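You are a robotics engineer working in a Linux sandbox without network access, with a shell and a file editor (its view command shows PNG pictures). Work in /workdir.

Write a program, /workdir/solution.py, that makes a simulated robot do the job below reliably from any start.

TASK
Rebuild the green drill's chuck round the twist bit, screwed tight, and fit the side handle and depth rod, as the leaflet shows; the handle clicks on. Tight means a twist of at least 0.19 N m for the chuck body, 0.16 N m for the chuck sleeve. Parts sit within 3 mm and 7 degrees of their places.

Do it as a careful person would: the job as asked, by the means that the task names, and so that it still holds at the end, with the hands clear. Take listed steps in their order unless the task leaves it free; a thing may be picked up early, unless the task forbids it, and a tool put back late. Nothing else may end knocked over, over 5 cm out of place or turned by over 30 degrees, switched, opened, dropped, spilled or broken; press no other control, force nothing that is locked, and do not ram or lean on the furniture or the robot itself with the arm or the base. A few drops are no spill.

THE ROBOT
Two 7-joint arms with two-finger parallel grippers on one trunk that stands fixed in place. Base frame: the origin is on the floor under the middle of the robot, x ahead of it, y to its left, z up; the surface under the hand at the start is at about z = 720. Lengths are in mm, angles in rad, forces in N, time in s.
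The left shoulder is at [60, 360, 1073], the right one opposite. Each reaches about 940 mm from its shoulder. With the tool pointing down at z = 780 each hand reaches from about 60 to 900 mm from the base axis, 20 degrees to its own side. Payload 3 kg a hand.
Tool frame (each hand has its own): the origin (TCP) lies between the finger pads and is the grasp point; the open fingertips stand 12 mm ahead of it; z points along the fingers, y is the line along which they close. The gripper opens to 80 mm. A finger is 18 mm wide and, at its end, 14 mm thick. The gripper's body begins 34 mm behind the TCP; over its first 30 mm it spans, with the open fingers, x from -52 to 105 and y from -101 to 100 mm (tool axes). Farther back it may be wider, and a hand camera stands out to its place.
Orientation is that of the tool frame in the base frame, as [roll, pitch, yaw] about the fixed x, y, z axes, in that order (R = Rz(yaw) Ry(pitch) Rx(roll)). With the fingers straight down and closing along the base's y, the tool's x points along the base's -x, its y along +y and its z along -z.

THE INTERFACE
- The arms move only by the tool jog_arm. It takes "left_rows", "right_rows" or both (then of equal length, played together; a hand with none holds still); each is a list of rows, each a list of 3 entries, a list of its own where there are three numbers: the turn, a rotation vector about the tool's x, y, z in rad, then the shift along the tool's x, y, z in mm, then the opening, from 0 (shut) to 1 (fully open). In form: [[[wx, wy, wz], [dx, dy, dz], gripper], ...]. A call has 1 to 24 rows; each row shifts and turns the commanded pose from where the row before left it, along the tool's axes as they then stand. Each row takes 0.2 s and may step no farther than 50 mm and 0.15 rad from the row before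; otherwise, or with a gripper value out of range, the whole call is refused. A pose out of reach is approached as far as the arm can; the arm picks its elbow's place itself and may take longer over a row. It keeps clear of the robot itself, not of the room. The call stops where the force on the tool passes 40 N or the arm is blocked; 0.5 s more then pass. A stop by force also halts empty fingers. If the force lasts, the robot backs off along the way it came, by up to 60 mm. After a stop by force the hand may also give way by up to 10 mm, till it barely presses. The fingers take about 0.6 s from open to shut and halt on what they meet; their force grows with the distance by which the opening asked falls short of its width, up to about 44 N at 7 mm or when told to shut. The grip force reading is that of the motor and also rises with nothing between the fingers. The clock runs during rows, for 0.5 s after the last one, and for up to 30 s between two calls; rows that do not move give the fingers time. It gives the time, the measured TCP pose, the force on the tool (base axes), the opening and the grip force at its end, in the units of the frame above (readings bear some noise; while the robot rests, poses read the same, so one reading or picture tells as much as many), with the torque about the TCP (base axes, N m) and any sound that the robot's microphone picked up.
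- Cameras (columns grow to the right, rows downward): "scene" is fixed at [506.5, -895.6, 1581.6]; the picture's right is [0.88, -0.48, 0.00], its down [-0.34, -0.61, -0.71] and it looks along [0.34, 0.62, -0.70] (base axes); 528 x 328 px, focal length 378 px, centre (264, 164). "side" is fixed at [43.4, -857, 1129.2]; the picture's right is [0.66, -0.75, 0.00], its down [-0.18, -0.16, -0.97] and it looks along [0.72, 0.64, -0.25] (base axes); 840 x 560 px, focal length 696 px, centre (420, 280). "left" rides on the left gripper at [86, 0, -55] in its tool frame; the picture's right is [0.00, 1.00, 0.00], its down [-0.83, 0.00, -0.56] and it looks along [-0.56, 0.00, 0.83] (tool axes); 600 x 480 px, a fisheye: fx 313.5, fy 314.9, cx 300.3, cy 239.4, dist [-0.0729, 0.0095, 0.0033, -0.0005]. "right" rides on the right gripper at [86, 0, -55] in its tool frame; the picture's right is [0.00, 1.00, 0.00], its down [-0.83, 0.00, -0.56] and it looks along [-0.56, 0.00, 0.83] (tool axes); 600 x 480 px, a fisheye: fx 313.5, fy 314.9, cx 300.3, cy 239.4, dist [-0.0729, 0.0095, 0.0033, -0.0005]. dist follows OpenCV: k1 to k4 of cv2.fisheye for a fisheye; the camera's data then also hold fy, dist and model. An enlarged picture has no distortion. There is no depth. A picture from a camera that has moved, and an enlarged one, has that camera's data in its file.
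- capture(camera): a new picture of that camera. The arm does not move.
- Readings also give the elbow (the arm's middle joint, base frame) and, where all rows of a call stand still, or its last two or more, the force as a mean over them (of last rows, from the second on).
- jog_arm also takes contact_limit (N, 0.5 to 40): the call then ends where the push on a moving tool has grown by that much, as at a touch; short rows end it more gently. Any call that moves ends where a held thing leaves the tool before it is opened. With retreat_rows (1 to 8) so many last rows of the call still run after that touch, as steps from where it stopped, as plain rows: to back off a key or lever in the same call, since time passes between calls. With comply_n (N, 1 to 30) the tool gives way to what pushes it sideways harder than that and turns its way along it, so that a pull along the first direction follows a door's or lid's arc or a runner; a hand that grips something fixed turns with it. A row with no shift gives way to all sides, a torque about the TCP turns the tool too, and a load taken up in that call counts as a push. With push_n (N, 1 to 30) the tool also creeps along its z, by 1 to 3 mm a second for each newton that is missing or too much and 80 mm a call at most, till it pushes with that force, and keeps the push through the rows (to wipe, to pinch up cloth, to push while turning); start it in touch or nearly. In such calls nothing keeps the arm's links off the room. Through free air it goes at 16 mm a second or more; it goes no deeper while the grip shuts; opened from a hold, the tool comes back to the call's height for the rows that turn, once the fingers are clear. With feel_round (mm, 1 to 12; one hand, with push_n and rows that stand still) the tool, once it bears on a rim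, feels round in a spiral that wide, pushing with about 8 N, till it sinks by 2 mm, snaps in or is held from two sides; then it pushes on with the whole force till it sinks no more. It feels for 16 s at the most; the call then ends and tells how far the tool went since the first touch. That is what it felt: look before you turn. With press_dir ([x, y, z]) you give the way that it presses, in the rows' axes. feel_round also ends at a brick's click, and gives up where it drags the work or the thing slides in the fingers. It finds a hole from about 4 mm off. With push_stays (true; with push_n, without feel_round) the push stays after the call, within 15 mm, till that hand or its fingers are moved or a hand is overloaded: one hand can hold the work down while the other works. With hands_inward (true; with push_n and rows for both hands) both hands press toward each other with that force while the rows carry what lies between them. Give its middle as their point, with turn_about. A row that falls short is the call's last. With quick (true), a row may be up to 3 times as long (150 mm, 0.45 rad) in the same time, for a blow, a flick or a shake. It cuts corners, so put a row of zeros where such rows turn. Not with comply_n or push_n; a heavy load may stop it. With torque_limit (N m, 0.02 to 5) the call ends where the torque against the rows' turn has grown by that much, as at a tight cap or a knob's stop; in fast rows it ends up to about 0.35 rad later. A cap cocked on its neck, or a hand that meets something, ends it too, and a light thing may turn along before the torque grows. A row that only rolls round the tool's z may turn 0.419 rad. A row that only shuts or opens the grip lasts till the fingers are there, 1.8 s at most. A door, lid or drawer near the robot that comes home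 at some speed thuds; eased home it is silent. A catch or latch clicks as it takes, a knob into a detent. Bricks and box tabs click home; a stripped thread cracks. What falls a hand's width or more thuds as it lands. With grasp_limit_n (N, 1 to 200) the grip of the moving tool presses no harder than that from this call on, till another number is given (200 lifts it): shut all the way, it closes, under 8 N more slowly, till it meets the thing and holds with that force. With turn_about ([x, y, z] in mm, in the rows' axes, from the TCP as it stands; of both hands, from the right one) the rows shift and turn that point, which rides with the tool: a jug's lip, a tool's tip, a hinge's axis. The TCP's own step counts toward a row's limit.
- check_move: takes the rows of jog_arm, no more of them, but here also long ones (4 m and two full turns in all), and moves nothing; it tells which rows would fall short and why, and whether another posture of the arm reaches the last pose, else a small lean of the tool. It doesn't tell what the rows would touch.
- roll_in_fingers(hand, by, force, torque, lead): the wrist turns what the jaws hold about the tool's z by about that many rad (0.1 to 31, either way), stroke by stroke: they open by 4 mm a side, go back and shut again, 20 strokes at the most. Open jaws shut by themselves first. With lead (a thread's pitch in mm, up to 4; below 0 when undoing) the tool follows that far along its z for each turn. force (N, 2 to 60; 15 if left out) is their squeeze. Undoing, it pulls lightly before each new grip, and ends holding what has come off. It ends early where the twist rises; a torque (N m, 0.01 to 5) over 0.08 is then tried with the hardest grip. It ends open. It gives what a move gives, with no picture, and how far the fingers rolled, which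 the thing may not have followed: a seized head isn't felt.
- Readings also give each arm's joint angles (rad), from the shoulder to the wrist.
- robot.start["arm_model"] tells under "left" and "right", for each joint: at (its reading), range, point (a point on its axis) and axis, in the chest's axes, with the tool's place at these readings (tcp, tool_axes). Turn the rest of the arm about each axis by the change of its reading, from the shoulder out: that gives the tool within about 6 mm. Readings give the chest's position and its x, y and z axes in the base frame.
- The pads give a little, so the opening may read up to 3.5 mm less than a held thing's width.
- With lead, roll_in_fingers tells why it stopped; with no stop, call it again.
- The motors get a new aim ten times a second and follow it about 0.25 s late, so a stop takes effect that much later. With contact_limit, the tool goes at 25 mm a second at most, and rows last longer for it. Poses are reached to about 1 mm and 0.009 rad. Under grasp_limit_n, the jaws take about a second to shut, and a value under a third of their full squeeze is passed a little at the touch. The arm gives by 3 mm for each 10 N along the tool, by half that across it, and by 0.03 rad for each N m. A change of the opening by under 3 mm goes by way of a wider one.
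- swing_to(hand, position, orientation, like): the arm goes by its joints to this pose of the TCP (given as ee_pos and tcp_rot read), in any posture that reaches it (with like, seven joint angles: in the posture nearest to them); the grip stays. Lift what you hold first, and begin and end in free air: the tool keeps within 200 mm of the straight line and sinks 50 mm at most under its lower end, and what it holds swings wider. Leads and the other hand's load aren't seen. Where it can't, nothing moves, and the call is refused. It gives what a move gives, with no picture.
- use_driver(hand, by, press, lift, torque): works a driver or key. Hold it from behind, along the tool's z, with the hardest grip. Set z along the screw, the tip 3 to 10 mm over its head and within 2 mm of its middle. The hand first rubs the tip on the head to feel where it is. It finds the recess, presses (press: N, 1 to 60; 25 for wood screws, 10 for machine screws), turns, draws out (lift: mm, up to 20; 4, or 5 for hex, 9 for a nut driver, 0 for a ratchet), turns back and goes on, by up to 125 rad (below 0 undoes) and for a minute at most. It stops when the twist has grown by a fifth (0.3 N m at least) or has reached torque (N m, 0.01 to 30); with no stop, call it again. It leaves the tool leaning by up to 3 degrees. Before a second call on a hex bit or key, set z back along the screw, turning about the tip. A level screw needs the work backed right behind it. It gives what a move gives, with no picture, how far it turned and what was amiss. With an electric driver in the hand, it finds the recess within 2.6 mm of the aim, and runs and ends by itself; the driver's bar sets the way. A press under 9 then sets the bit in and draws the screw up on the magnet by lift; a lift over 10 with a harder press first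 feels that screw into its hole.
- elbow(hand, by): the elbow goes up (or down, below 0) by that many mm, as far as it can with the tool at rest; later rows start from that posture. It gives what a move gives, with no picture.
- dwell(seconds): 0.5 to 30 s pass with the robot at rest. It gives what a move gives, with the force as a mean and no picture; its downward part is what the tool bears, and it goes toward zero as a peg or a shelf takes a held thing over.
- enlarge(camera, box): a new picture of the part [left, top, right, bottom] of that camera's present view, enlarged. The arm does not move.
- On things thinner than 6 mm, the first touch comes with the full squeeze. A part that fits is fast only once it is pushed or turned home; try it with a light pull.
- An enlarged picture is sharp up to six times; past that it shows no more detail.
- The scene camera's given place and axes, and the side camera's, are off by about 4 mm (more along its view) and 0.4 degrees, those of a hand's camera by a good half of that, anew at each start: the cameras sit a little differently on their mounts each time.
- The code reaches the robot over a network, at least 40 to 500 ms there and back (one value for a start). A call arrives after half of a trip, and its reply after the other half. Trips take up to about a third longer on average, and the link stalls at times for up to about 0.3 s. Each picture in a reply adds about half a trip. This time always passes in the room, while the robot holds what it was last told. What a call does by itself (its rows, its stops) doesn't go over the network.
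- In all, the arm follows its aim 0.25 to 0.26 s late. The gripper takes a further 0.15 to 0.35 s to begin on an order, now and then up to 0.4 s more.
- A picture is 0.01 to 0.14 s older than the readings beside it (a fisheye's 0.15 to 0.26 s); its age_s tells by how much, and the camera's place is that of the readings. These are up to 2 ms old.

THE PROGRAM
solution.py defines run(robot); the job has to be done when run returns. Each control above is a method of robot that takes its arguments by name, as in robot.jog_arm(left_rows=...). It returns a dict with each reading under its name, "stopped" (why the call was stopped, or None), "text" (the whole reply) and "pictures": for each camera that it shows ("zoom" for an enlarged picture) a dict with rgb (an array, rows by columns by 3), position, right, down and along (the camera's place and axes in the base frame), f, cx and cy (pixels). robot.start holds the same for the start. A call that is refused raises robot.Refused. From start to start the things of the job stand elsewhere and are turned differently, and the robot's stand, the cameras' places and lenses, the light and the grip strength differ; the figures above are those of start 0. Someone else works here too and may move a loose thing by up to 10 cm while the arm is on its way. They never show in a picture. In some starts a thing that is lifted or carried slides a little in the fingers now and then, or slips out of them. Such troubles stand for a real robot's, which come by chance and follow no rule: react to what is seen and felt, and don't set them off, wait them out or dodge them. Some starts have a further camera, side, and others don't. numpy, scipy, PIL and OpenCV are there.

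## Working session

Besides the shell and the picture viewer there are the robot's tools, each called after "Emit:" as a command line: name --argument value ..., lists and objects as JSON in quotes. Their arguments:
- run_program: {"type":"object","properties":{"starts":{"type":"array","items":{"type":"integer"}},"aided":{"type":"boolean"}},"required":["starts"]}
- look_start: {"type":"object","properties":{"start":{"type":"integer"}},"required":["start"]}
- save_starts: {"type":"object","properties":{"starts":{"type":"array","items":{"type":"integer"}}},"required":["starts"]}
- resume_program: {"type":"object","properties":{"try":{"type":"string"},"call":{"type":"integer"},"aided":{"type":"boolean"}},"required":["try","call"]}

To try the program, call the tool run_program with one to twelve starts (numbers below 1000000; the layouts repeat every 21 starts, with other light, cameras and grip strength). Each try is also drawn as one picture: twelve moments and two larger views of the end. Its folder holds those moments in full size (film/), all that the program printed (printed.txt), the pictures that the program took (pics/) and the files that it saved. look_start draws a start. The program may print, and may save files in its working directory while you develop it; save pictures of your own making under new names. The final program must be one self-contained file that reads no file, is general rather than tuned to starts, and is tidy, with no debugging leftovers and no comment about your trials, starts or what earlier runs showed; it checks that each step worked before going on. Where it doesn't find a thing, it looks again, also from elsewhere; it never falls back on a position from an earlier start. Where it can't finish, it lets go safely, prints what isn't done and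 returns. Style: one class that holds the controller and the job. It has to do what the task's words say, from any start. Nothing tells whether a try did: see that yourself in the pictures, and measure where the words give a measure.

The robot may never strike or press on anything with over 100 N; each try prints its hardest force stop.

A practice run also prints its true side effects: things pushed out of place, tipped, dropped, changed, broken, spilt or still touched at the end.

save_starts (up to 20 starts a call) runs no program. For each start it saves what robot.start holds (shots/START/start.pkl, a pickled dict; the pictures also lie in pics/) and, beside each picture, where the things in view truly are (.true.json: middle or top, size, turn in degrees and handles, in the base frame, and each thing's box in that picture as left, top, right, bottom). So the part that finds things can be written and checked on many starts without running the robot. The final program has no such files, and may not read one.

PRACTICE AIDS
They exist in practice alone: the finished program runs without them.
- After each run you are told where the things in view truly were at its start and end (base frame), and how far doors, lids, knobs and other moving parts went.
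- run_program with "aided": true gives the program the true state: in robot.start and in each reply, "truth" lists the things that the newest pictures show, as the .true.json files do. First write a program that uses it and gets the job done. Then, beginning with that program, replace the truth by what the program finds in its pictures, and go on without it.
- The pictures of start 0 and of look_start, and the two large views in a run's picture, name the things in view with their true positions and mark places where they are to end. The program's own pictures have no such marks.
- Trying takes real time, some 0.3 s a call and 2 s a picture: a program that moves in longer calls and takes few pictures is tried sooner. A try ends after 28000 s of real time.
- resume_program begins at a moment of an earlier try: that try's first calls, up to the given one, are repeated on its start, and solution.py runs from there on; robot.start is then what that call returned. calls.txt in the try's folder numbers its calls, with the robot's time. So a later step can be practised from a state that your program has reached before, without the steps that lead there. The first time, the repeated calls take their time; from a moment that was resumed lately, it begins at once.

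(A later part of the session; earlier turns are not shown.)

```bash
cd /workdir; tail -c +27900 a.py
```

```text
 form, starts = sunk(part.form, hidden), [nest.pose @ pose(rise * UP, DEG * np.array(turn)) for turn in turns]
        spread = (play, play, 2, 0.03 * play, 0.03 * play, 0.1 * (not part.round))
        found = matches(views, form, starts, min(play / 2, form.step), *np.diag((play, play, min(high + 1, 4 * hidden or 99))))
        P, share = max((fit(views, form, P, spread, reaches=np.geomspace(1.2 * play, 0.4, 6)) for P in found[:3]),
                       key=lambda entry: entry[1])
        if share > least:
            return P
    return None


# ---------------------------------------------------------------- reach and room

def postures(model, chest, hand, poses):
    """For each tool pose: how far the joints stay from their ends (-1: out of reach), and their places."""
    poses = np.array(poses)
    lo, hi = np.array(model['range']).T + [[0.06], [-0.06]]
    lo[3], lo[2], hi[2] = 0.47, -0.7, 0.7
    out = poses[:, :2, 3] - model['point'][0][:2]
    q = np.tile([0, 0.7, 0, 1.5, 0, 0.5, 0], (len(poses), 1))
    q[:, 0] = SIDE[hand] * np.arctan2(out[:, 1], out[:, 0])
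    q[:, 6] = q[:, 0] - SIDE[hand] * wrist_yaw(hand, poses)
    for _ in range(30):
        q = np.clip(q, lo, hi)
        R, p, axes, points = np.tile(np.eye(3), (len(q), 1, 1)), np.tile(chest, (len(q), 1)), [], []
        for i, (axis, point) in enumerate(zip(np.array(model['axis']), np.array(model['point']))):
            axes.append(R @ axis)
            points.append(R @ point + p)
            R = R @ Rot.from_rotvec(np.outer(q[:, i] - model['at'][i], axis)).as_matrix()
            p = points[-1] - R @ point
        tcp, axes, points = R @ model['tcp'] + p, np.stack(axes, 1), np.stack(points, 1)
        turn = poses[:, :3, :3] @ np.array(model['tool_axes']) @ R.transpose(0, 2, 1)
        miss = np.c_[(poses[:, :3, 3] - tcp) / 300, Rot.from_matrix(turn).as_rotvec()][..., None]
        reached = np.linalg.norm(miss[..., 0], axis=1) < 0.004
        if reached.all():
            break
        J = np.concatenate([np.cross(axes, tcp[:, None] - points) / 300, axes], 2)
        pull = (J @ miss)[..., 0]
        J = J * ~((q <= lo) & (pull < 0) | (q >= hi) & (pull > 0))[..., None]
        step = (J @ np.linalg.solve(J.transpose(0, 2, 1) @ J + 1e-3 * np.eye(6), miss))[..., 0]
        q = q + step / np.maximum(1, abs(step).max(1, keepdims=True) / 0.3)
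    spare = np.maximum(np.minimum(q - lo, hi - q)[:, [3, 5, 6]].min(1), 0)
    return np.where(reached, spare, -1.0), points


def skin(solids, step):
    """Points on the surface of convex solids, about step apart."""
    found = []
    for solid in solids:
        for a, b, c in solid[ConvexHull(solid).simplices]:
            n = int(np.linalg.norm([b - a, c - a], axis=1).max() / step) + 2
            s, t = np.array(np.triu_indices(n + 1)) / n
            found.append(a + np.outer(s, b - a) + np.outer(1 - t, c - a))
    X = np.vstack(found)
    return X[np.unique(np.round(X / step), axis=0, return_index=True)[1]]


def distance(T, boxes, points):
    """The least distance, up to 25 mm, from boxes that ride at T to the points; below 0 if one is inside."""
    X = apply(inv(T), points)
    X = X[((X > boxes.min((0, 1)) - 25) & (X < boxes.max((0, 1)) + 25)).all(1), None]
    beyond = np.maximum(boxes[:, 0] - X, X - boxes[:, 1])
    return np.sqrt((np.maximum(beyond, 0) ** 2).sum(2).min(initial=625)) or beyond.max(2).min()


def lowest(T, boxes):
    """The height of the lowest corner of boxes that ride at T."""
    return T[2, 3] + (boxes * T[2, :3]).min(1).sum(1).min()


def room(T, boxes, points):
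    """The room that boxes have at T among the points and over the table, which they may come nearer to."""
    return min(max(0, distance(T, boxes, points)), LEAST_ROOM + (lowest(T, boxes) - TABLE) / 2.5)


def cheapest_route(nodes, length, cost):
    """The cheapest chain from the first node to the second. A leg is costed only once it looks worth it."""
    weight = np.array([[length(a, b) for b in nodes] for a in nodes])
    costed = set()
    while True:
        total, before = shortest_path(weight, indices=1, return_predecessors=True)
        if np.isinf(total[0]):
            return None
        chain = [0]
        while chain[-1] != 1:
            chain.append(before[chain[-1]])
        legs = set(zip(chain, chain[1:])) - costed
        if not legs:
            return [nodes[i] for i in chain[1:]]
        for i, k in legs:
            weight[i, k] = weight[k, i] = weight[i, k] + cost(nodes[i], nodes[k])
            costed |= {(i, k), (k, i)}


# ---------------------------------------------------------------- the parts

def grips(point, width, leans=(0,), yaws=(0, 180), back=PAD, final=False, rest=pose()):
    """Ways to grip a part from above when it lies as in rest. With a final one it can be put in its place."""
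    return [Record(pose=inv(rest) @ tool_at(apply(rest, point), yaw * DEG, lean * DEG, back), width=width, final=final,
                   rough=False, cost=0) for yaw in yaws for lean in leans]


def resting(form, up):
    """The pose of a part on the table with its direction up upward, its length along x and its middle over the origin."""
    T = pose(turn=swing(np.array(up) / np.linalg.norm(up), UP))
    T = upright(yaw=-np.arctan2(*T[1::-1, form.long_axis].round(6))) @ T
    return shifted(T, (*-apply(T, form.middle)[:2], TABLE - apply(T, form.points)[:, 2].min()))


def headings(part, P, notches=1.0):
    """The angles in degrees, so many notches apart, by which a part at the pose P can be turned to look different."""
    return [0] if part.round and abs(P[2, 2]) > 0.9 else np.arange(0, 360, notches * part.notch)


def tips_at(p, yaw, lean):
    """A tool pose with the fingertips' lowest edge just over the point p."""
    T = tool_at((0, 0, 0), yaw * DEG, lean * DEG)
    return shifted(T, p + 0.3 * UP - apply(T, (8.5 * np.sign(lean), 0, 12.3)))


def low_grips(rest, point, width, final=False):
    """Less firm grips on a thin part that lies in the pose rest: the fingertips reach the table beside the point."""
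    poses = [inv(rest) @ tips_at((*apply(rest, point)[:2], TABLE), yaw, lean)
             for yaw in (0, 180) for lean in (-52, -30, 0, 30)]
    return [Record(pose=T, width=width, final=final and T[2, 2] < -0.7, rough=False, cost=1) for T in poses]


def by_pads_only(choice, points):
    """The grips with which only the pads touch a part."""
    return [grip for grip in choice if distance(grip.pose, hand_boxes(grip.width)[2:], points) > 2]


def rough_grips(part):
    """Grips from all sides on a part as it lies. It may turn between the fingers as they shut."""
    X, found = apply(part.pose, part.skin), []
    foot = X[:, 2].min() + 1.2 * (X[:, 2].min() > TABLE + 2 * RACK_HEIGHT)
    along = np.eye(3)[part.form.long_axis] * part.form.size
    for share, yaw, lean in product((0, -0.3, 0.3), range(0, 360, 20), (-50, -25, 0, 30)):
        point = apply(part.pose, part.form.middle + share * along)
        T = max(tips_at((*point[:2], foot), yaw, lean), tool_at(point, yaw * DEG, lean * DEG), key=lambda T: T[2, 3])
        between = apply(inv(T), X)
        width = 2 * abs(between[abs(between[:, 0]) < 14, 1]).max()
        if width < 66 and not (share and part.round and not part.long):
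            found.append(Record(pose=inv(part.pose) @ T, width=width, final=False, rough=True, cost=width / 50))
    return by_pads_only(found, part.skin)


def new_part(name, form, choice, rests, stands=()):
    """rests: how it may come to lie; stands: how else it can be set down.

    A part's pose is None while it is held or lost; depth is how far it must rise to come out of a hole."""
    points, is_round, is_long = skin(form.solids, 4), form is not HANDLE and form is not JAW, form.size > 60
    return Record(name=name, form=form, skin=points, boxes=np.array([(s.min(0), s.max(0)) for s in form.solids]),
                  grips=by_pads_only(choice, points), rests=rests, stands=[*rests, *stands], round=is_round, long=is_long,
                  thin=is_long and is_round, notch=6 if is_long else 24,
                  spins=[upright(yaw=a * DEG) for a in range(0, 360, 10 if is_round else 360)],
                  pose=None, depth=0.0, hole=None, seat=None, last_seen=None, lost_at=[])


def new_parts():
    """The handle, the chuck body, the three jaws, the bit, the sleeve and the rod."""
    handle_rests = [resting(HANDLE, up) for up in (UP, (0, 0.26, -1), (0, -0.26, -1))]
    handle = grips((0, 0, 12.5), 57.5, yaws=(180, 160, 200), final=True)
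    handle += grips((0, 0, 13), 57.5, (-25, 25), final=True) + grips((0, 0, 12.5), 57.5, yaws=(130, 230, 50, -50))
    handle += grips((-62, 0, 16), 30, (-29, 0, 19)) + grips((-118, 0, 16), 30, (-45, 0, 30))
    for rest in handle_rests[1:]:
        handle += grips((-75, 0, 15), 30, (-28, 0, 18), rest=rest)
    body_rests = [resting(BODY, up) for up in (UP, (1, 0, -0.175), -UP)]
    body = grips((0, 0, 23.5), 30.5, (0, 48), [0], final=True)
    body += grips((0, 0, 23.5), 30.5, (-45, -25, 25, -100, 100, -70, 70), [0]) + grips((0, 0, 5), 38.8, (130, 180, -130), [0])
    sleeve_rests = [resting(SLEEVE, up) for up in (UP, (1, 0, 0), -UP)]
    sleeve = grips((0, 0, 15), 42.5, [-52], [0], 6, True) + grips((0, 0, 16), 42.5, [38], [0], 6)
    sleeve += grips((0, 0, 14), 42.5, (-30, 0, 30, -90, 90, 130, 180, -130), [0])
    jaw_rests = [resting(JAW, up) for up in (UP, (0, 1, 0), (0, -1, 0), (-1, 0, 0), (1, 0, 0.135))]
    jaw = grips((3, 0, 21.5), 6, final=True) + grips((4.5, 0, 22.5), 6, (-15, -8, 8, 15), final=True)
    jaw += grips((-1.8, 0, 22), 9.8, (-12, 0, 12), (90, 270))
    for rest, width in zip(jaw_rests[1:], (9.8, 9.8, 6, 6)):
        jaw += low_grips(rest, (-0.9, 0, 16.5), width)
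    bit_rest, rod_rest = resting(BIT, (1, 0, 0)), resting(ROD, (1, 0, -0.055))
    bit = grips((0, 0, 72), 6, (35, 42, 50), [0], final=True) + low_grips(bit_rest, (0, 0, 66), 6, final=True)
    rod = grips((0, 0, 114), 6, (38, 45, 52), [0], final=True) + low_grips(rod_rest, (0, 0, 106), 6, final=True)
    return [new_part('side handle', HANDLE, handle, handle_rests, [resting(HANDLE, (1, 0, 0))]),
            new_part('chuck body', BODY, body, body_rests), *[new_part('chuck jaw', JAW, jaw, jaw_rests) for _ in range(3)],
            new_part('twist bit', BIT, bit, [bit_rest]), new_part('chuck sleeve', SLEEVE, sleeve, sleeve_rests),
            new_part('depth rod', ROD, rod, [rod_rest])]
```

```bash
cd /workdir; head -c 26000 b.py
```

```text
# ---------------------------------------------------------------- the robot at work

MOUNT = pose((85.5, 0, -55), [[0, -0.8268, -0.5624], [1, 0, 0], [0, -0.5624, 0.8268]])
HAND_SKIN = skin([block(*box) for box in hand_boxes(10)], 14)
OTHER = {'right': 'left', 'left': 'right'}
HOME = {hand: tool_at((480, -380 * side, 1030)) for hand, side in SIDE.items()}
LOOKOUTS = [('right', tool_at((540, -330, 1060))), ('left', tool_at((540, 220, 1060))),
            ('right', tool_at((830, -290, 1020), 95 * DEG)), ('right', tool_at((580, -100, 1040))),
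            ('left', tool_at((760, 190, 1020), -70 * DEG)), ('right', tool_at((660, -480, 1000))),
            ('left', tool_at((600, 330, 1000)))]
DETOURS = [(0, 0, 45), (0, 0, 130), (0, 0, 240), (-60, 0, 0), (-150, 0, 0), (-70, 0, 70), (-150, 0, 130), (-150, 0, 270)]


class Job:
    """Drives both arms through the job. A step that goes wrong raises RuntimeError and is tried again."""

    def __init__(self, robot):
        self.robot = robot
        self.state = dict(robot.start)
        self.at_rest = False
        self.opening = dict.fromkeys(SIDE, 80.0)
        self.mount = dict.fromkeys(SIDE, MOUNT)
        self.parts = new_parts()
        self.handle, self.body, *self.jaws, self.bit, self.sleeve, self.rod = self.parts
        self.held = self.drill = self.rack = None
        self.heard = ''
        self.bulk, self.fixtures = [], np.zeros((1, 3))
        self.troubles, self.chance = [], np.random.default_rng(0)

    # ------------------------------------------------------------ moving

    def call(self, control, **arguments):
        """Calls a control and keeps its readings; notices when the held part is lost."""
        reply = getattr(self.robot, control)(**arguments)
        self.state.update(reply)
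        self.heard += reply.get('heard') or ''
        self.at_rest = control in ('dwell', 'capture', 'enlarge')
        held = self.held
        if held and ('left the tool' in (reply.get('stopped') or '') or self.width(held.hand) < 2.5):
            self.lose(held.part, self.tool(held.hand) @ held.hold, 'slipped out of the fingers')
        return reply

    def lose(self, part, P, how):
        """Notes that a part is no longer at the pose P, and ends the step."""
        part.last_seen, part.pose, part.depth = apply(P, part.form.middle), None, 0
        part.lost_at.append(part.last_seen)
        self.held = None
        raise RuntimeError(f'the {part.name} {how}')

    def tool(self, hand):
        return pose(self.state[hand + '_ee_pos'], Rot.from_euler('xyz', self.state[hand + '_tcp_rot']).as_matrix())

    def width(self, hand):
        return self.state[hand + '_width']

    def jog(self, hand, steps, **options):
        """Moves by steps in the tool's own frame. Returns why it stopped, if a stop was asked for."""
        rows = [[Rot.from_matrix(D[:3, :3]).as_rotvec().tolist(), D[:3, 3].tolist(), self.opening[hand] / 80]
                for D in steps]
        for i in range(0, len(rows), 24):
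            stopped = self.call('jog_arm', **{hand + '_rows': rows[i:i + 24]}, **options)['stopped']
            if stopped and not options:
                raise RuntimeError(f'the {hand} hand met something')
            if stopped:
                return stopped
        return None

    def play(self, hand, poses, **options):
        return self.jog(hand, [inv(A) @ B for A, B in zip([self.tool(hand), *poses], poses)], **options)

    def go(self, hand, goal, step=10.0, **options):
        return self.play(hand, line(hand, self.tool(hand), goal, step, 0.06), **options)

    def lift(self, hand, by):
        self.go(hand, self.within_reach(hand, raised(self.tool(hand), by)), 8)

    def settle(self, hand, goal, within=0.6):
        """Goes to a near pose, and corrects what the joints' friction leaves over at the held part's foot."""
        foot = self.held.hold[:3, 3] if self.held else np.zeros(3)
        for _ in range(5):
            T = self.tool(hand)
            off = apply(T, foot) - apply(goal, foot)
            near = np.linalg.norm(off) < 2.5 and gap(T, goal)[1] < 0.6 * DEG
            if near and np.linalg.norm(off[:2]) < within:
                break
            if self.go(hand, shifted(T, -0.6 * off) if near else goal, 5, contact_limit=8):
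                break

    def grip(self, hand, width, squeeze=200):
        self.opening[hand] = min(width, 80.0)
        self.jog(hand, [pose()], grasp_limit_n=squeeze)
        return self.width(hand)

    def press(self, hand, force, **options):
        self.jog(hand, [pose()] * 4, push_n=force, press_dir=(-self.tool(hand)[2, :3]).tolist(), **options)

    def obstacles(self, but=None):
        """Points on all things but one part. What that part lies on is drawn lower, as the fingers may reach it."""
        standing = [part for part in self.parts if part.pose is not None and part is not but]
        X = np.vstack([self.fixtures, *[apply(part.pose, part.skin) for part in standing]])
        if but and but.pose is not None:
            X[abs(X[:, 2] + 1 - apply(but.pose, but.skin)[:, 2].min()) < 1.5, 2] -= LEAST_ROOM
        return X

    def arm_points(self, hand):
        """Points on a hand, on its load and round its forearm."""
        T = self.tool(hand)
        forearm = np.linspace(apply(T, (0, 0, -207)), self.state[hand + '_elbow'], 20)
        load = [apply(T @ self.held.hold, self.held.part.skin)] if self.held and self.held.hand == hand else []
        return np.vstack([apply(T, HAND_SKIN), *load, *[forearm + by for by in 55 * np.vstack([np.eye(3), -np.eye(3)])]])

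    def whim(self):
        """A random cost that grows with the troubles of this step, so that a fresh try goes another way."""
        return min(len(self.troubles), 3) * self.chance.random()

    def ground(self, X):
        """How far over the table a thing would lie at the points X: more on the two boards, nan past the edge."""
        height = np.where(apply(inv(self.drill), X)[..., 1] > TABLE_EDGE, 0, np.nan)
        for P, board in ((self.drill, PLATE), (self.rack, RACK_BULK)):
            at = apply(inv(P), X)[..., :2]
            height[((at > board[0, :2]) & (at < board[-1, :2])).all(-1)] = np.ptp(board[:, 2])
        return height

    def off_lane(self, P, part):
        """The shift that brings a part at the pose P over the open strip of the table."""
        return (LANE - apply(inv(self.drill) @ P, part.form.middle)[1]) * self.drill[:3, 1]

    def shoulder(self, hand):
        return np.array(self.robot.start['arm_model'][hand]['point'][0])

    def postures(self, hand, poses):
        return postures(self.robot.start['arm_model'][hand], self.state['chest position'], hand, poses)

    def reachable(self, hand, poses):
        """The tool poses, each leaned away from the shoulder if the arm would not reach it otherwise."""
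        out = (np.array(poses)[:, :3, 3] - self.shoulder(hand)) * (1, 1, 0)
        axes = np.cross(out, UP) / np.linalg.norm(out, axis=1, keepdims=True)
        leaned = np.array([[turned(T, T[:3, 3], a * DEG * axis) for a in (0, 3, 6, 10, 15)] for T, axis in zip(poses, axes)])
        good = self.postures(hand, np.vstack(leaned))[0].reshape(len(poses), -1) > 0.1
        return list(leaned[np.arange(len(poses)), good.argmax(1)])

    def within_reach(self, hand, T):
        return self.reachable(hand, [T])[0]

    def clearance(self, hand, poses, width, points, laden=True):
        """The room round the arm and its load at each tool pose (-1: out of reach), and the joints' spare."""
        spare, joints = self.postures(hand, poses)
        rooms, boxes, tree = np.full(len(poses), -1.0), hand_boxes(width), cKDTree(points[::3])
        for i in np.flatnonzero(spare >= 0):
            arm = np.vstack([np.linspace(joints[i, 4], end, 6) for end in (apply(poses[i], (0, 0, -207)), joints[i, 3])])
            rooms[i] = min(room(poses[i], boxes, points), max(0, tree.query(arm, distance_upper_bound=90)[0].min() - 62))
            if laden and self.held and self.held.hand == hand:
                rooms[i] = min(rooms[i], room(poses[i] @ self.held.hold, self.held.part.boxes, points))
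        return rooms, spare

    def travel(self, hand, goal, alone=True):
        """Goes to a pose by a route that keeps clear of everything; the other hand makes way first.

        A part is carried over the open table rather than over other things."""
        if alone:
            self.park(OTHER[hand])
        ends, points = [self.tool(hand), goal], np.vstack([self.obstacles(), self.arm_points(OTHER[hand])])
        held = self.held if self.held and self.held.hand == hand else None
        width = self.width(hand) if held else self.opening[hand]
        nodes = [shifted(T, by) for T in ends for by in (*DETOURS, -50 * T[:3, 2])]
        if held:
            nodes += [shifted(T, self.off_lane(T @ held.hold, held.part) + by * UP) for T in ends for by in (0, 45)]
        nodes = ends + self.reachable(hand, nodes)
        rooms = self.clearance(hand, nodes, width, points)[0]
        nodes = ends + [T for T, free in zip(nodes[2:], rooms[2:]) if free >= LEAST_ROOM]

        def length(A, B):
            d = split(hand, B) - split(hand, A)
            plain = 50 + max(np.linalg.norm(d[:3]), 300 * np.linalg.norm(d[3:]))
            if not held:
                return plain
            aside = np.linspace(*[self.off_lane(T @ held.hold, held.part) for T in (A, B)], 9)
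            return plain * (1 + 2 * np.clip(np.linalg.norm(aside, axis=1) / 40 - 1, 0, 1).mean())

        def cost(A, B):
            poses = line(hand, A, B, 14, 0.1)
            free = self.clearance(hand, poses, width, points)[0]
            wanted = [min(20, *(r + 0.15 * gap(T, end)[0] for r, end in zip(rooms, ends))) for T in poses]
            if free.min() < min(1, rooms[0]):
                return np.inf
            return 30 * np.maximum(wanted - free - 1, 0).sum()

        route = cheapest_route(nodes, length, cost)
        if route is None:
            raise RuntimeError(f'the {hand} hand has no free way')
        self.play(hand, [T for A, B in zip([ends[0], *route], route) for T in line(hand, A, B, 47, 0.14, eased=True)])
        far, askew = gap(self.tool(hand), goal)
        if far > (10 if alone else 30) or askew > 4 * DEG:
            raise RuntimeError(f'the {hand} hand fell short of its aim')

    def unwind(self, hand):
        """Swings an arm home into its plain posture."""
        self.call('swing_to', hand=hand, position=HOME[hand][:3, 3].tolist(), orientation=[np.pi, 0, np.pi],
                  like=[0, -0.2, 0, 2.4, 0, 0.9, 0])

    def park(self, hand):
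        """Takes a hand home and lets its elbow come back to the middle."""
        if gap(self.tool(hand), HOME[hand])[0] > 15:
            self.travel(hand, HOME[hand], alone=False)
            if abs(self.state[hand + '_joint angles'][2]) > 0.3:
                self.unwind(hand)

    # ------------------------------------------------------------ seeing

    def picture(self, hand, control, **arguments):
        if not self.at_rest:
            self.call('dwell', seconds=0.5)
        T = self.tool(hand)
        picture = self.call(control, camera=hand, **arguments)['pictures']['zoom' if arguments else hand]
        return view_of(picture, T @ self.mount[hand], [apply(T, s) for s in finger_solids(self.width(hand))])

    def zoom(self, hand, X, margin=6.0):
        """Enlarged views of the points X: one, or one of each end if they spread far."""
        lens = view_of(self.robot.start['pictures'][hand], self.tool(hand) @ self.mount[hand])
        uv = project(lens, X)
        along = uv[:, np.ptp(uv, axis=0).argmax()]
        along = along - along.min()
        groups = [uv] if along.max() < 220 else [uv[along < 0.42 * along.max()], uv[along > 0.58 * along.max()]]
        views = []
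        for uv in groups:
            half = np.ptp(uv, axis=0).max() / 2 + margin * lens.f[0] / np.linalg.norm(X.mean(0) - lens.camera[:3, 3])
            half = np.clip(half, 45, 200)
            middle = np.clip((uv.min(0) + uv.max(0)) / 2, half, np.array(lens.log.shape[1::-1]) - half)
            views.append(self.picture(hand, 'enlarge', box=[int(v) for v in (*(middle - half), *(middle + half))]))
        return views

    def calibrate(self, hand):
        """Finds how the hand's camera sits on its mount from the edges of the fingers."""
        for width in (56, 48, 64):
            fingers = [finger_edges(self.grip(hand, width), side) for side in (-1, 1)]
            T, form = self.tool(hand), shape(marks=fingers)
            views = [view for E in fingers for view in self.zoom(hand, apply(T, E[:, :3]))]
            for view in views:
                view.hiders = []
            guess = search(views, form, [T], 0.7, *(views[0].camera[:3, :3] * (5, 5, 10)).T)
            seen, share = fit(views, form, guess, [4] * 3 + [0.003] * 3, T, (1.5, 1, 0.6, 0.4, 0.3, 0.2, 0.2))
            if share > 0.55:
                self.mount[hand] = inv(seen) @ views[0].camera
                return
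            self.go(hand, shifted(T, (-20, 0, 0)))
        raise RuntimeError(f"the {hand} hand's camera does not show its fingers")

    def measure(self, hand, form, P, span, yaws=(0,), height=0.3):
        """The pose of a thing that stands within span of the pose P, and how well it is borne out."""
        X = apply(P, skin(form.solids, 5) if form.solids else form.points)
        views = self.zoom(hand, X[X[:, 2] > P[2, 3] + form.floor], span + 2)
        P = search_level(views, form, P, max(0.45, span / 11), span, yaws)
        return fit(views, form, P, (3, 3, height, 0, 0, 0.1 if len(yaws) > 1 else 0))

    def side_views(self, X, landmark, P):
        """The free hand's views of the held points X, along the line on which the fingers close.

        They are set right by a landmark at the pose P."""
        hand, T = OTHER[self.held.hand], self.tool(self.held.hand)
        aims = list(product(SIDE[hand] * np.arange(-30, 166, 15) * DEG, (150, 210)))
        poses = [tool_at(apply(upright(X.mean(0), yaw), (-back, 0, 90)), yaw, 25 * DEG) for yaw, back in aims]
        rooms, spare = self.clearance(hand, poses, 80, np.vstack([self.obstacles(), self.arm_points(self.held.hand)]))
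        merit = [abs(upright(yaw=yaw)[:3, 0] @ T[:3, 1]) - back / 600 + 0.1 * self.whim() for yaw, back in aims]
        self.opening[hand] = 80.0
        self.travel(hand, poses[np.argmax(merit + 5 * ((rooms > 20) & (spare > 0.05)))], alone=False)
        views = self.zoom(hand, apply(P, landmark.points))
        seen = search(views, landmark, [P], 0.6, 4 * views[0].camera[:3, 0], 4 * UP)
        seen, share = fit(views, landmark, seen, (3, 0.03, 3, 0, 0, 0), upright(P[:3, 3], yaw_of(views[0].camera)))
        views = self.zoom(hand, X, 20)
        for view in views:
            view.camera = shifted(view.camera, (P - seen)[:3, 3] * (share > 0.5))
            view.hiders += [apply(T, s) for s in finger_solids(self.width(self.held.hand))]
        return views

    def check_hold(self, *landmark):
        """Measures how the held part sits in the fingers; with a landmark, from the side as well."""
        held = self.held
        T = self.tool(held.hand)
        X = np.vstack([apply(raised(T @ held.hold, by), held.part.skin) for by in (0, -8)])
        views = (self.side_views(X, *landmark) if landmark else []) + self.zoom(held.hand, X, 9)
        held.hold = refit_hold(views, held.part, T, held.hold)

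    def sightings(self, view, part, rests):
        """The poses in which a wide view may show a part, the likeliest first and no two at one place."""
        bulk = self.bulk + [apply(p.pose, s) for p in self.parts if p.pose is not None for s in p.form.solids]
        bulk += [apply(self.drill, lathe((7, -203), at=at)) for at in PLATE_SCREWS]
        bulk += [apply(self.rack, lathe((6.5, 0), at=at[:2])) for at in HOLES + RACK_SCREWS]
        starts = [P for rest in rests for P in yawed(part.form, rest, headings(part, rest))]
        found = patches(view, part.form, starts, bulk, self.ground(CHART))
        places = np.array([apply(P, part.form.middle)[:2] for _, P in found]).reshape(-1, 2)
        merit = np.array([score for score, _ in found])
        if part.last_seen is not None:
            merit -= np.minimum(np.linalg.norm(places - part.last_seen[:2], axis=1), 250) / 700
        while np.isfinite(merit).any():
            best = merit.argmax()
            yield found[best][1]
            merit[np.linalg.norm(places - places[best], axis=1) < 10 + 0.3 * part.form.size] = -np.inf

    def spot(self, hand, part, view):
        """Looks for a part that stands upright in a wide view, which the hand has just taken."""
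        for P in islice(self.sightings(view, part, part.rests[:1]), 3):
            P, share = self.measure(hand, part.form, P, 13, [0] if part.round else range(-8, 9, 2))
            if share > 0.6:
                part.pose = P
                return

    def near_views(self, X, margin):
        """Enlarged views of the points X from near, and from two sides if there is room."""
        place, points, options = X.mean(0), self.obstacles(), []
        tree = cKDTree(points[np.linalg.norm(points - place, axis=1) > 22])
        for hand in SIDE:
            aims = list(product(SIDE[hand] * np.arange(-90, 181, 30) * DEG, (0, 60), (65, 130, 220)))
            poses = self.reachable(hand, [tool_at(apply(upright(place, yaw), (-back, 0, up)), yaw) for yaw, back, up in aims])
            for (yaw, back, up), T, free, spare in zip(aims, poses, *self.clearance(hand, poses, 80, points)):
                sight = np.linspace(apply(T @ MOUNT, (0, 0, 0)), place, 30)
                if free > 10 and spare > 0.05 and tree.query(sight)[0].min() > 7:
                    cost = up + back + 30 * abs(yaw) + 0.2 * abs(place[1] + 360 * SIDE[hand]) + 10 / spare
                    options.append(Record(hand=hand, pose=T, yaw=yaw, cost=cost))
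        views = []
        for _ in range(min(2, len(options))):
            best = min(options, key=lambda option: option.cost)
            self.opening[best.hand] = 80.0
            self.travel(best.hand, best.pose)
            views += self.zoom(best.hand, X, margin)
            for option in options:
                option.cost += 300 * max(0, 1.2 - abs(wrap(option.yaw - best.yaw))) + 100 * (option.hand != best.hand)
        return views

    def inspect(self, part, P):
        """Looks from near whether a part lies about at the pose P."""
        views = self.near_views(apply(P, part.skin), 20)
        for propped in (False, True)[:1 + part.long]:
            if views and part.pose is None:
                part.pose = recognise(views, part, P, propped)

    def look_into(self, part, nest):
        """Looks whether a part has dropped into its hole in the rack or onto its seat, and how deep."""
        X = apply(nest.pose, part.skin[part.skin[:, 2] > nest.hidden])
        views = self.near_views(np.vstack([X, X + min(nest.depth, 24) * UP]), 10)
        part.pose = nested(views, part, nest) if views else None
        if part.pose is not None:
            part.depth = max(1.0, nest.depth - (part.pose - nest.pose)[2, 3])
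        elif part.form is JAW and nest is part.seat:
            self.inspect(part, raised(self.body.pose, BODY_TOP))

    def look_over(self, part, hand, T, tried):
        """Looks over the table from a lookout, then closely at the likeliest places not yet tried.

        A thin part may also have come to stand on its foot."""
        if self.clearance(hand, [T], 0, self.obstacles())[0][0] < 15:
            return
        self.opening[hand] = 0.0
        self.travel(hand, T)
        view = self.picture(hand, 'capture')
        if part.thin and not tried:
            P = search_level([view], part.form, upright((*part.last_seen[:2], TABLE)), 2, 50)
            P, share = self.measure(hand, part.form, P, 7)
            part.pose = P if share > 0.75 else None
        for P in islice(self.sightings(view, part, part.rests), 2):
            place = apply(P, part.form.middle)
            if part.pose is None and all(np.linalg.norm(place - other) > 12 for other in tried):
                tried.append(place)
                self.inspect(part, P)

    def locate(self, part):
        """Looks for a part in one place after another, the nearest to where it was last seen first.

        A place where it was lost twice may hold a mere likeness of it, and is passed over for one round."""
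        tried = [p for p in part.lost_at if (np.linalg.norm(part.lost_at - p, axis=1) < 8).sum() > 1]
        lookouts, near, far = LOOKOUTS[2:] + LOOKOUTS[:2], [], []
        if part.last_seen is not None:
            x, y, _ = part.last_seen
            lookouts = [('right' if y < 0 else 'left', tool_at((np.clip(x - 100, 500, 620), y, 930))), *LOOKOUTS]
            for nest in filter(None, (part.hole, part.seat)):
                off = np.linalg.norm((apply(nest.pose, part.form.middle) - part.last_seen)[:2])
                (near if off < 30 else far).append(partial(self.look_into, part, nest))
        for look in near + [partial(self.look_over, part, *lookout, tried) for lookout in lookouts] + far:
            look()
            if part.pose is not None:
                return
        part.lost_at = []
        raise RuntimeError(f'the {part.name} is nowhere to be seen')

    def find_fixtures(self, views):
        """Finds the drill by its green, the rack by the rod's red stop, and the leaflet behind them."""
        near = strongest(views, TABLE + 50, (-1, 1, 0), 25)
        drill = search_level(views, DRILL, upright((*near[:2], TABLE + NOSE_HEIGHT)), 5, 90, range(0, 360, 5))
        drill = search_level(views, DRILL, drill, 2, 12, range(-8, 9))
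        drill, drill_share = fit(views, DRILL, drill, (5, 5, 0, 0, 0, 0.1), reaches=(3, 2, 2))
        near = strongest(views[1:], TABLE + RACK_HEIGHT + 7, (1, -1, 0), 4)
        starts = [upright(near - 7 * UP, a * DEG) @ pose((-60, -25, 0)) for a in range(0, 360, 3)]
        rack = search(views[1:], RACK, starts, 2.5, (7, 0, 0), (0, 7, 0))
        rack, rack_share = fit(views[1:], RACK, rack, (3, 3, 0, 0, 0, 0.05), reaches=(3, 2, 2))
        if drill_share < 0.62 or rack_share < 0.65:
            return False
        scene = self.robot.start['pictures']['scene']
        scene = [view_of(scene, pose(scene['position'], np.transpose([scene[k] for k in ('right', 'down', 'along')])))]
        starts = [drill @ upright((200, 170, -NOSE_HEIGHT), a * DEG) for a in range(-24, 25, 4)]
        leaflet = search(scene, LEAFLET, starts, 9, 350 * drill[:3, 0], 110 * drill[:3, 1])
        leaflet = fit(scene, LEAFLET, leaflet, (10, 10, 3, 0, 0, 0.1), reaches=(20, 12, 12))[0]
        self.drill, self.rack = drill, rack
        self.bulk = [apply(drill, s) for s in DRILL_BULK] + [apply(rack, BURR), apply(leaflet, LEAFLET_BULK)]
        boards = [apply(drill, PLATE) - 3 * UP, apply(rack, RACK_BULK) - 3 * UP]
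        self.fixtures = np.vstack([skin(self.bulk[:-1] + boards, 6), skin(self.bulk[-1:], 12) - 12 * leaflet[:3, 1]])
        return True

    def look_closely(self, hand, name, form, P, height):
        """The exact pose of a fixture, from that height over it."""
        self.opening[hand] = 80.0
        for yaw in (0, 60, -45):
            self.travel(hand, self.within_reach(hand, tool_at(P[:3, 3] + height * UP, SIDE[hand] * yaw * DEG)))
            seen, share = self.measure(hand, form, P, 6, (0, -1, 1), height=0.5)
            if share > 0.55:
                return seen
        raise RuntimeError(f'the {name} is not to be seen from near')

    def survey(self):
        """Finds everything on the table."""
        for hand in SIDE:
            self.calibrate(hand)
        for aside in ((0, 0, 0), (40, 70, -10), (-30, -70, 0)):
            views = []
            for hand, T in LOOKOUTS[:2]:
                self.opening[hand] = 0.0
                self.play(hand, line(hand, self.tool(hand), shifted(T, aside), 47, 0.14, eased=True))
                views.append(self.picture(hand, 'capture'))
            if self.find_fixtures(views):
                break
        else:
            raise RuntimeError('the drill and the rack are not to be seen')
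        racked = list(zip([*self.jaws, self.bit, self.rod], HOLES))
        for part, hole in racked:
            part.pose, part.depth = self.rack @ pose(hole), -hole[2]
        for ((hand, _), view), part in product(zip(LOOKOUTS, views), self.parts):
            if part.pose is None:
                self.spot(hand, part, view)
        for part in self.parts:
            if part.pose is None:
                self.locate(part)
        self.rack = self.look_closely('left', 'rack', RACK, self.rack, 115)
        for part, hole in racked:
            part.pose = self.rack @ pose(hole)
            part.hole = Record(pose=part.pose, hidden=part.depth, depth=part.depth)
        self.drill = self.look_closely('right', "drill's spindle", NOSE, self.drill, 50)

    # ------------------------------------------------------------ taking and carrying

    def ways(self, part, places, margin, rises, choice):
        """The grips out of choice that are within reach and have room on a part at each of the places."""
        points, found = self.obstacles(part), []
        for hand, grip in product(SIDE, choice):
            options = [(i, P @ spin) for (i, P), spin in product(enumerate(places), part.spins[:1 if grip.rough else None])]
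            options = [(i, P) for i, P in options if (P @ grip.pose)[2, 2] < 0.1
                       and abs((P @ grip.pose)[2, 1]) < (0.1 if part.round else 0.35)]
            if options:
                poses = [raised(P @ grip.pose, by) for _, P in options for by in rises]
                checked = self.clearance(hand, poses, grip.width + margin, points, laden=False)
                rooms, spare = np.reshape(checked, (2, len(options), -1)).min(2)
                for (i, P), T, free, slack in zip(options, poses[::len(rises)], rooms, spare):
           
```

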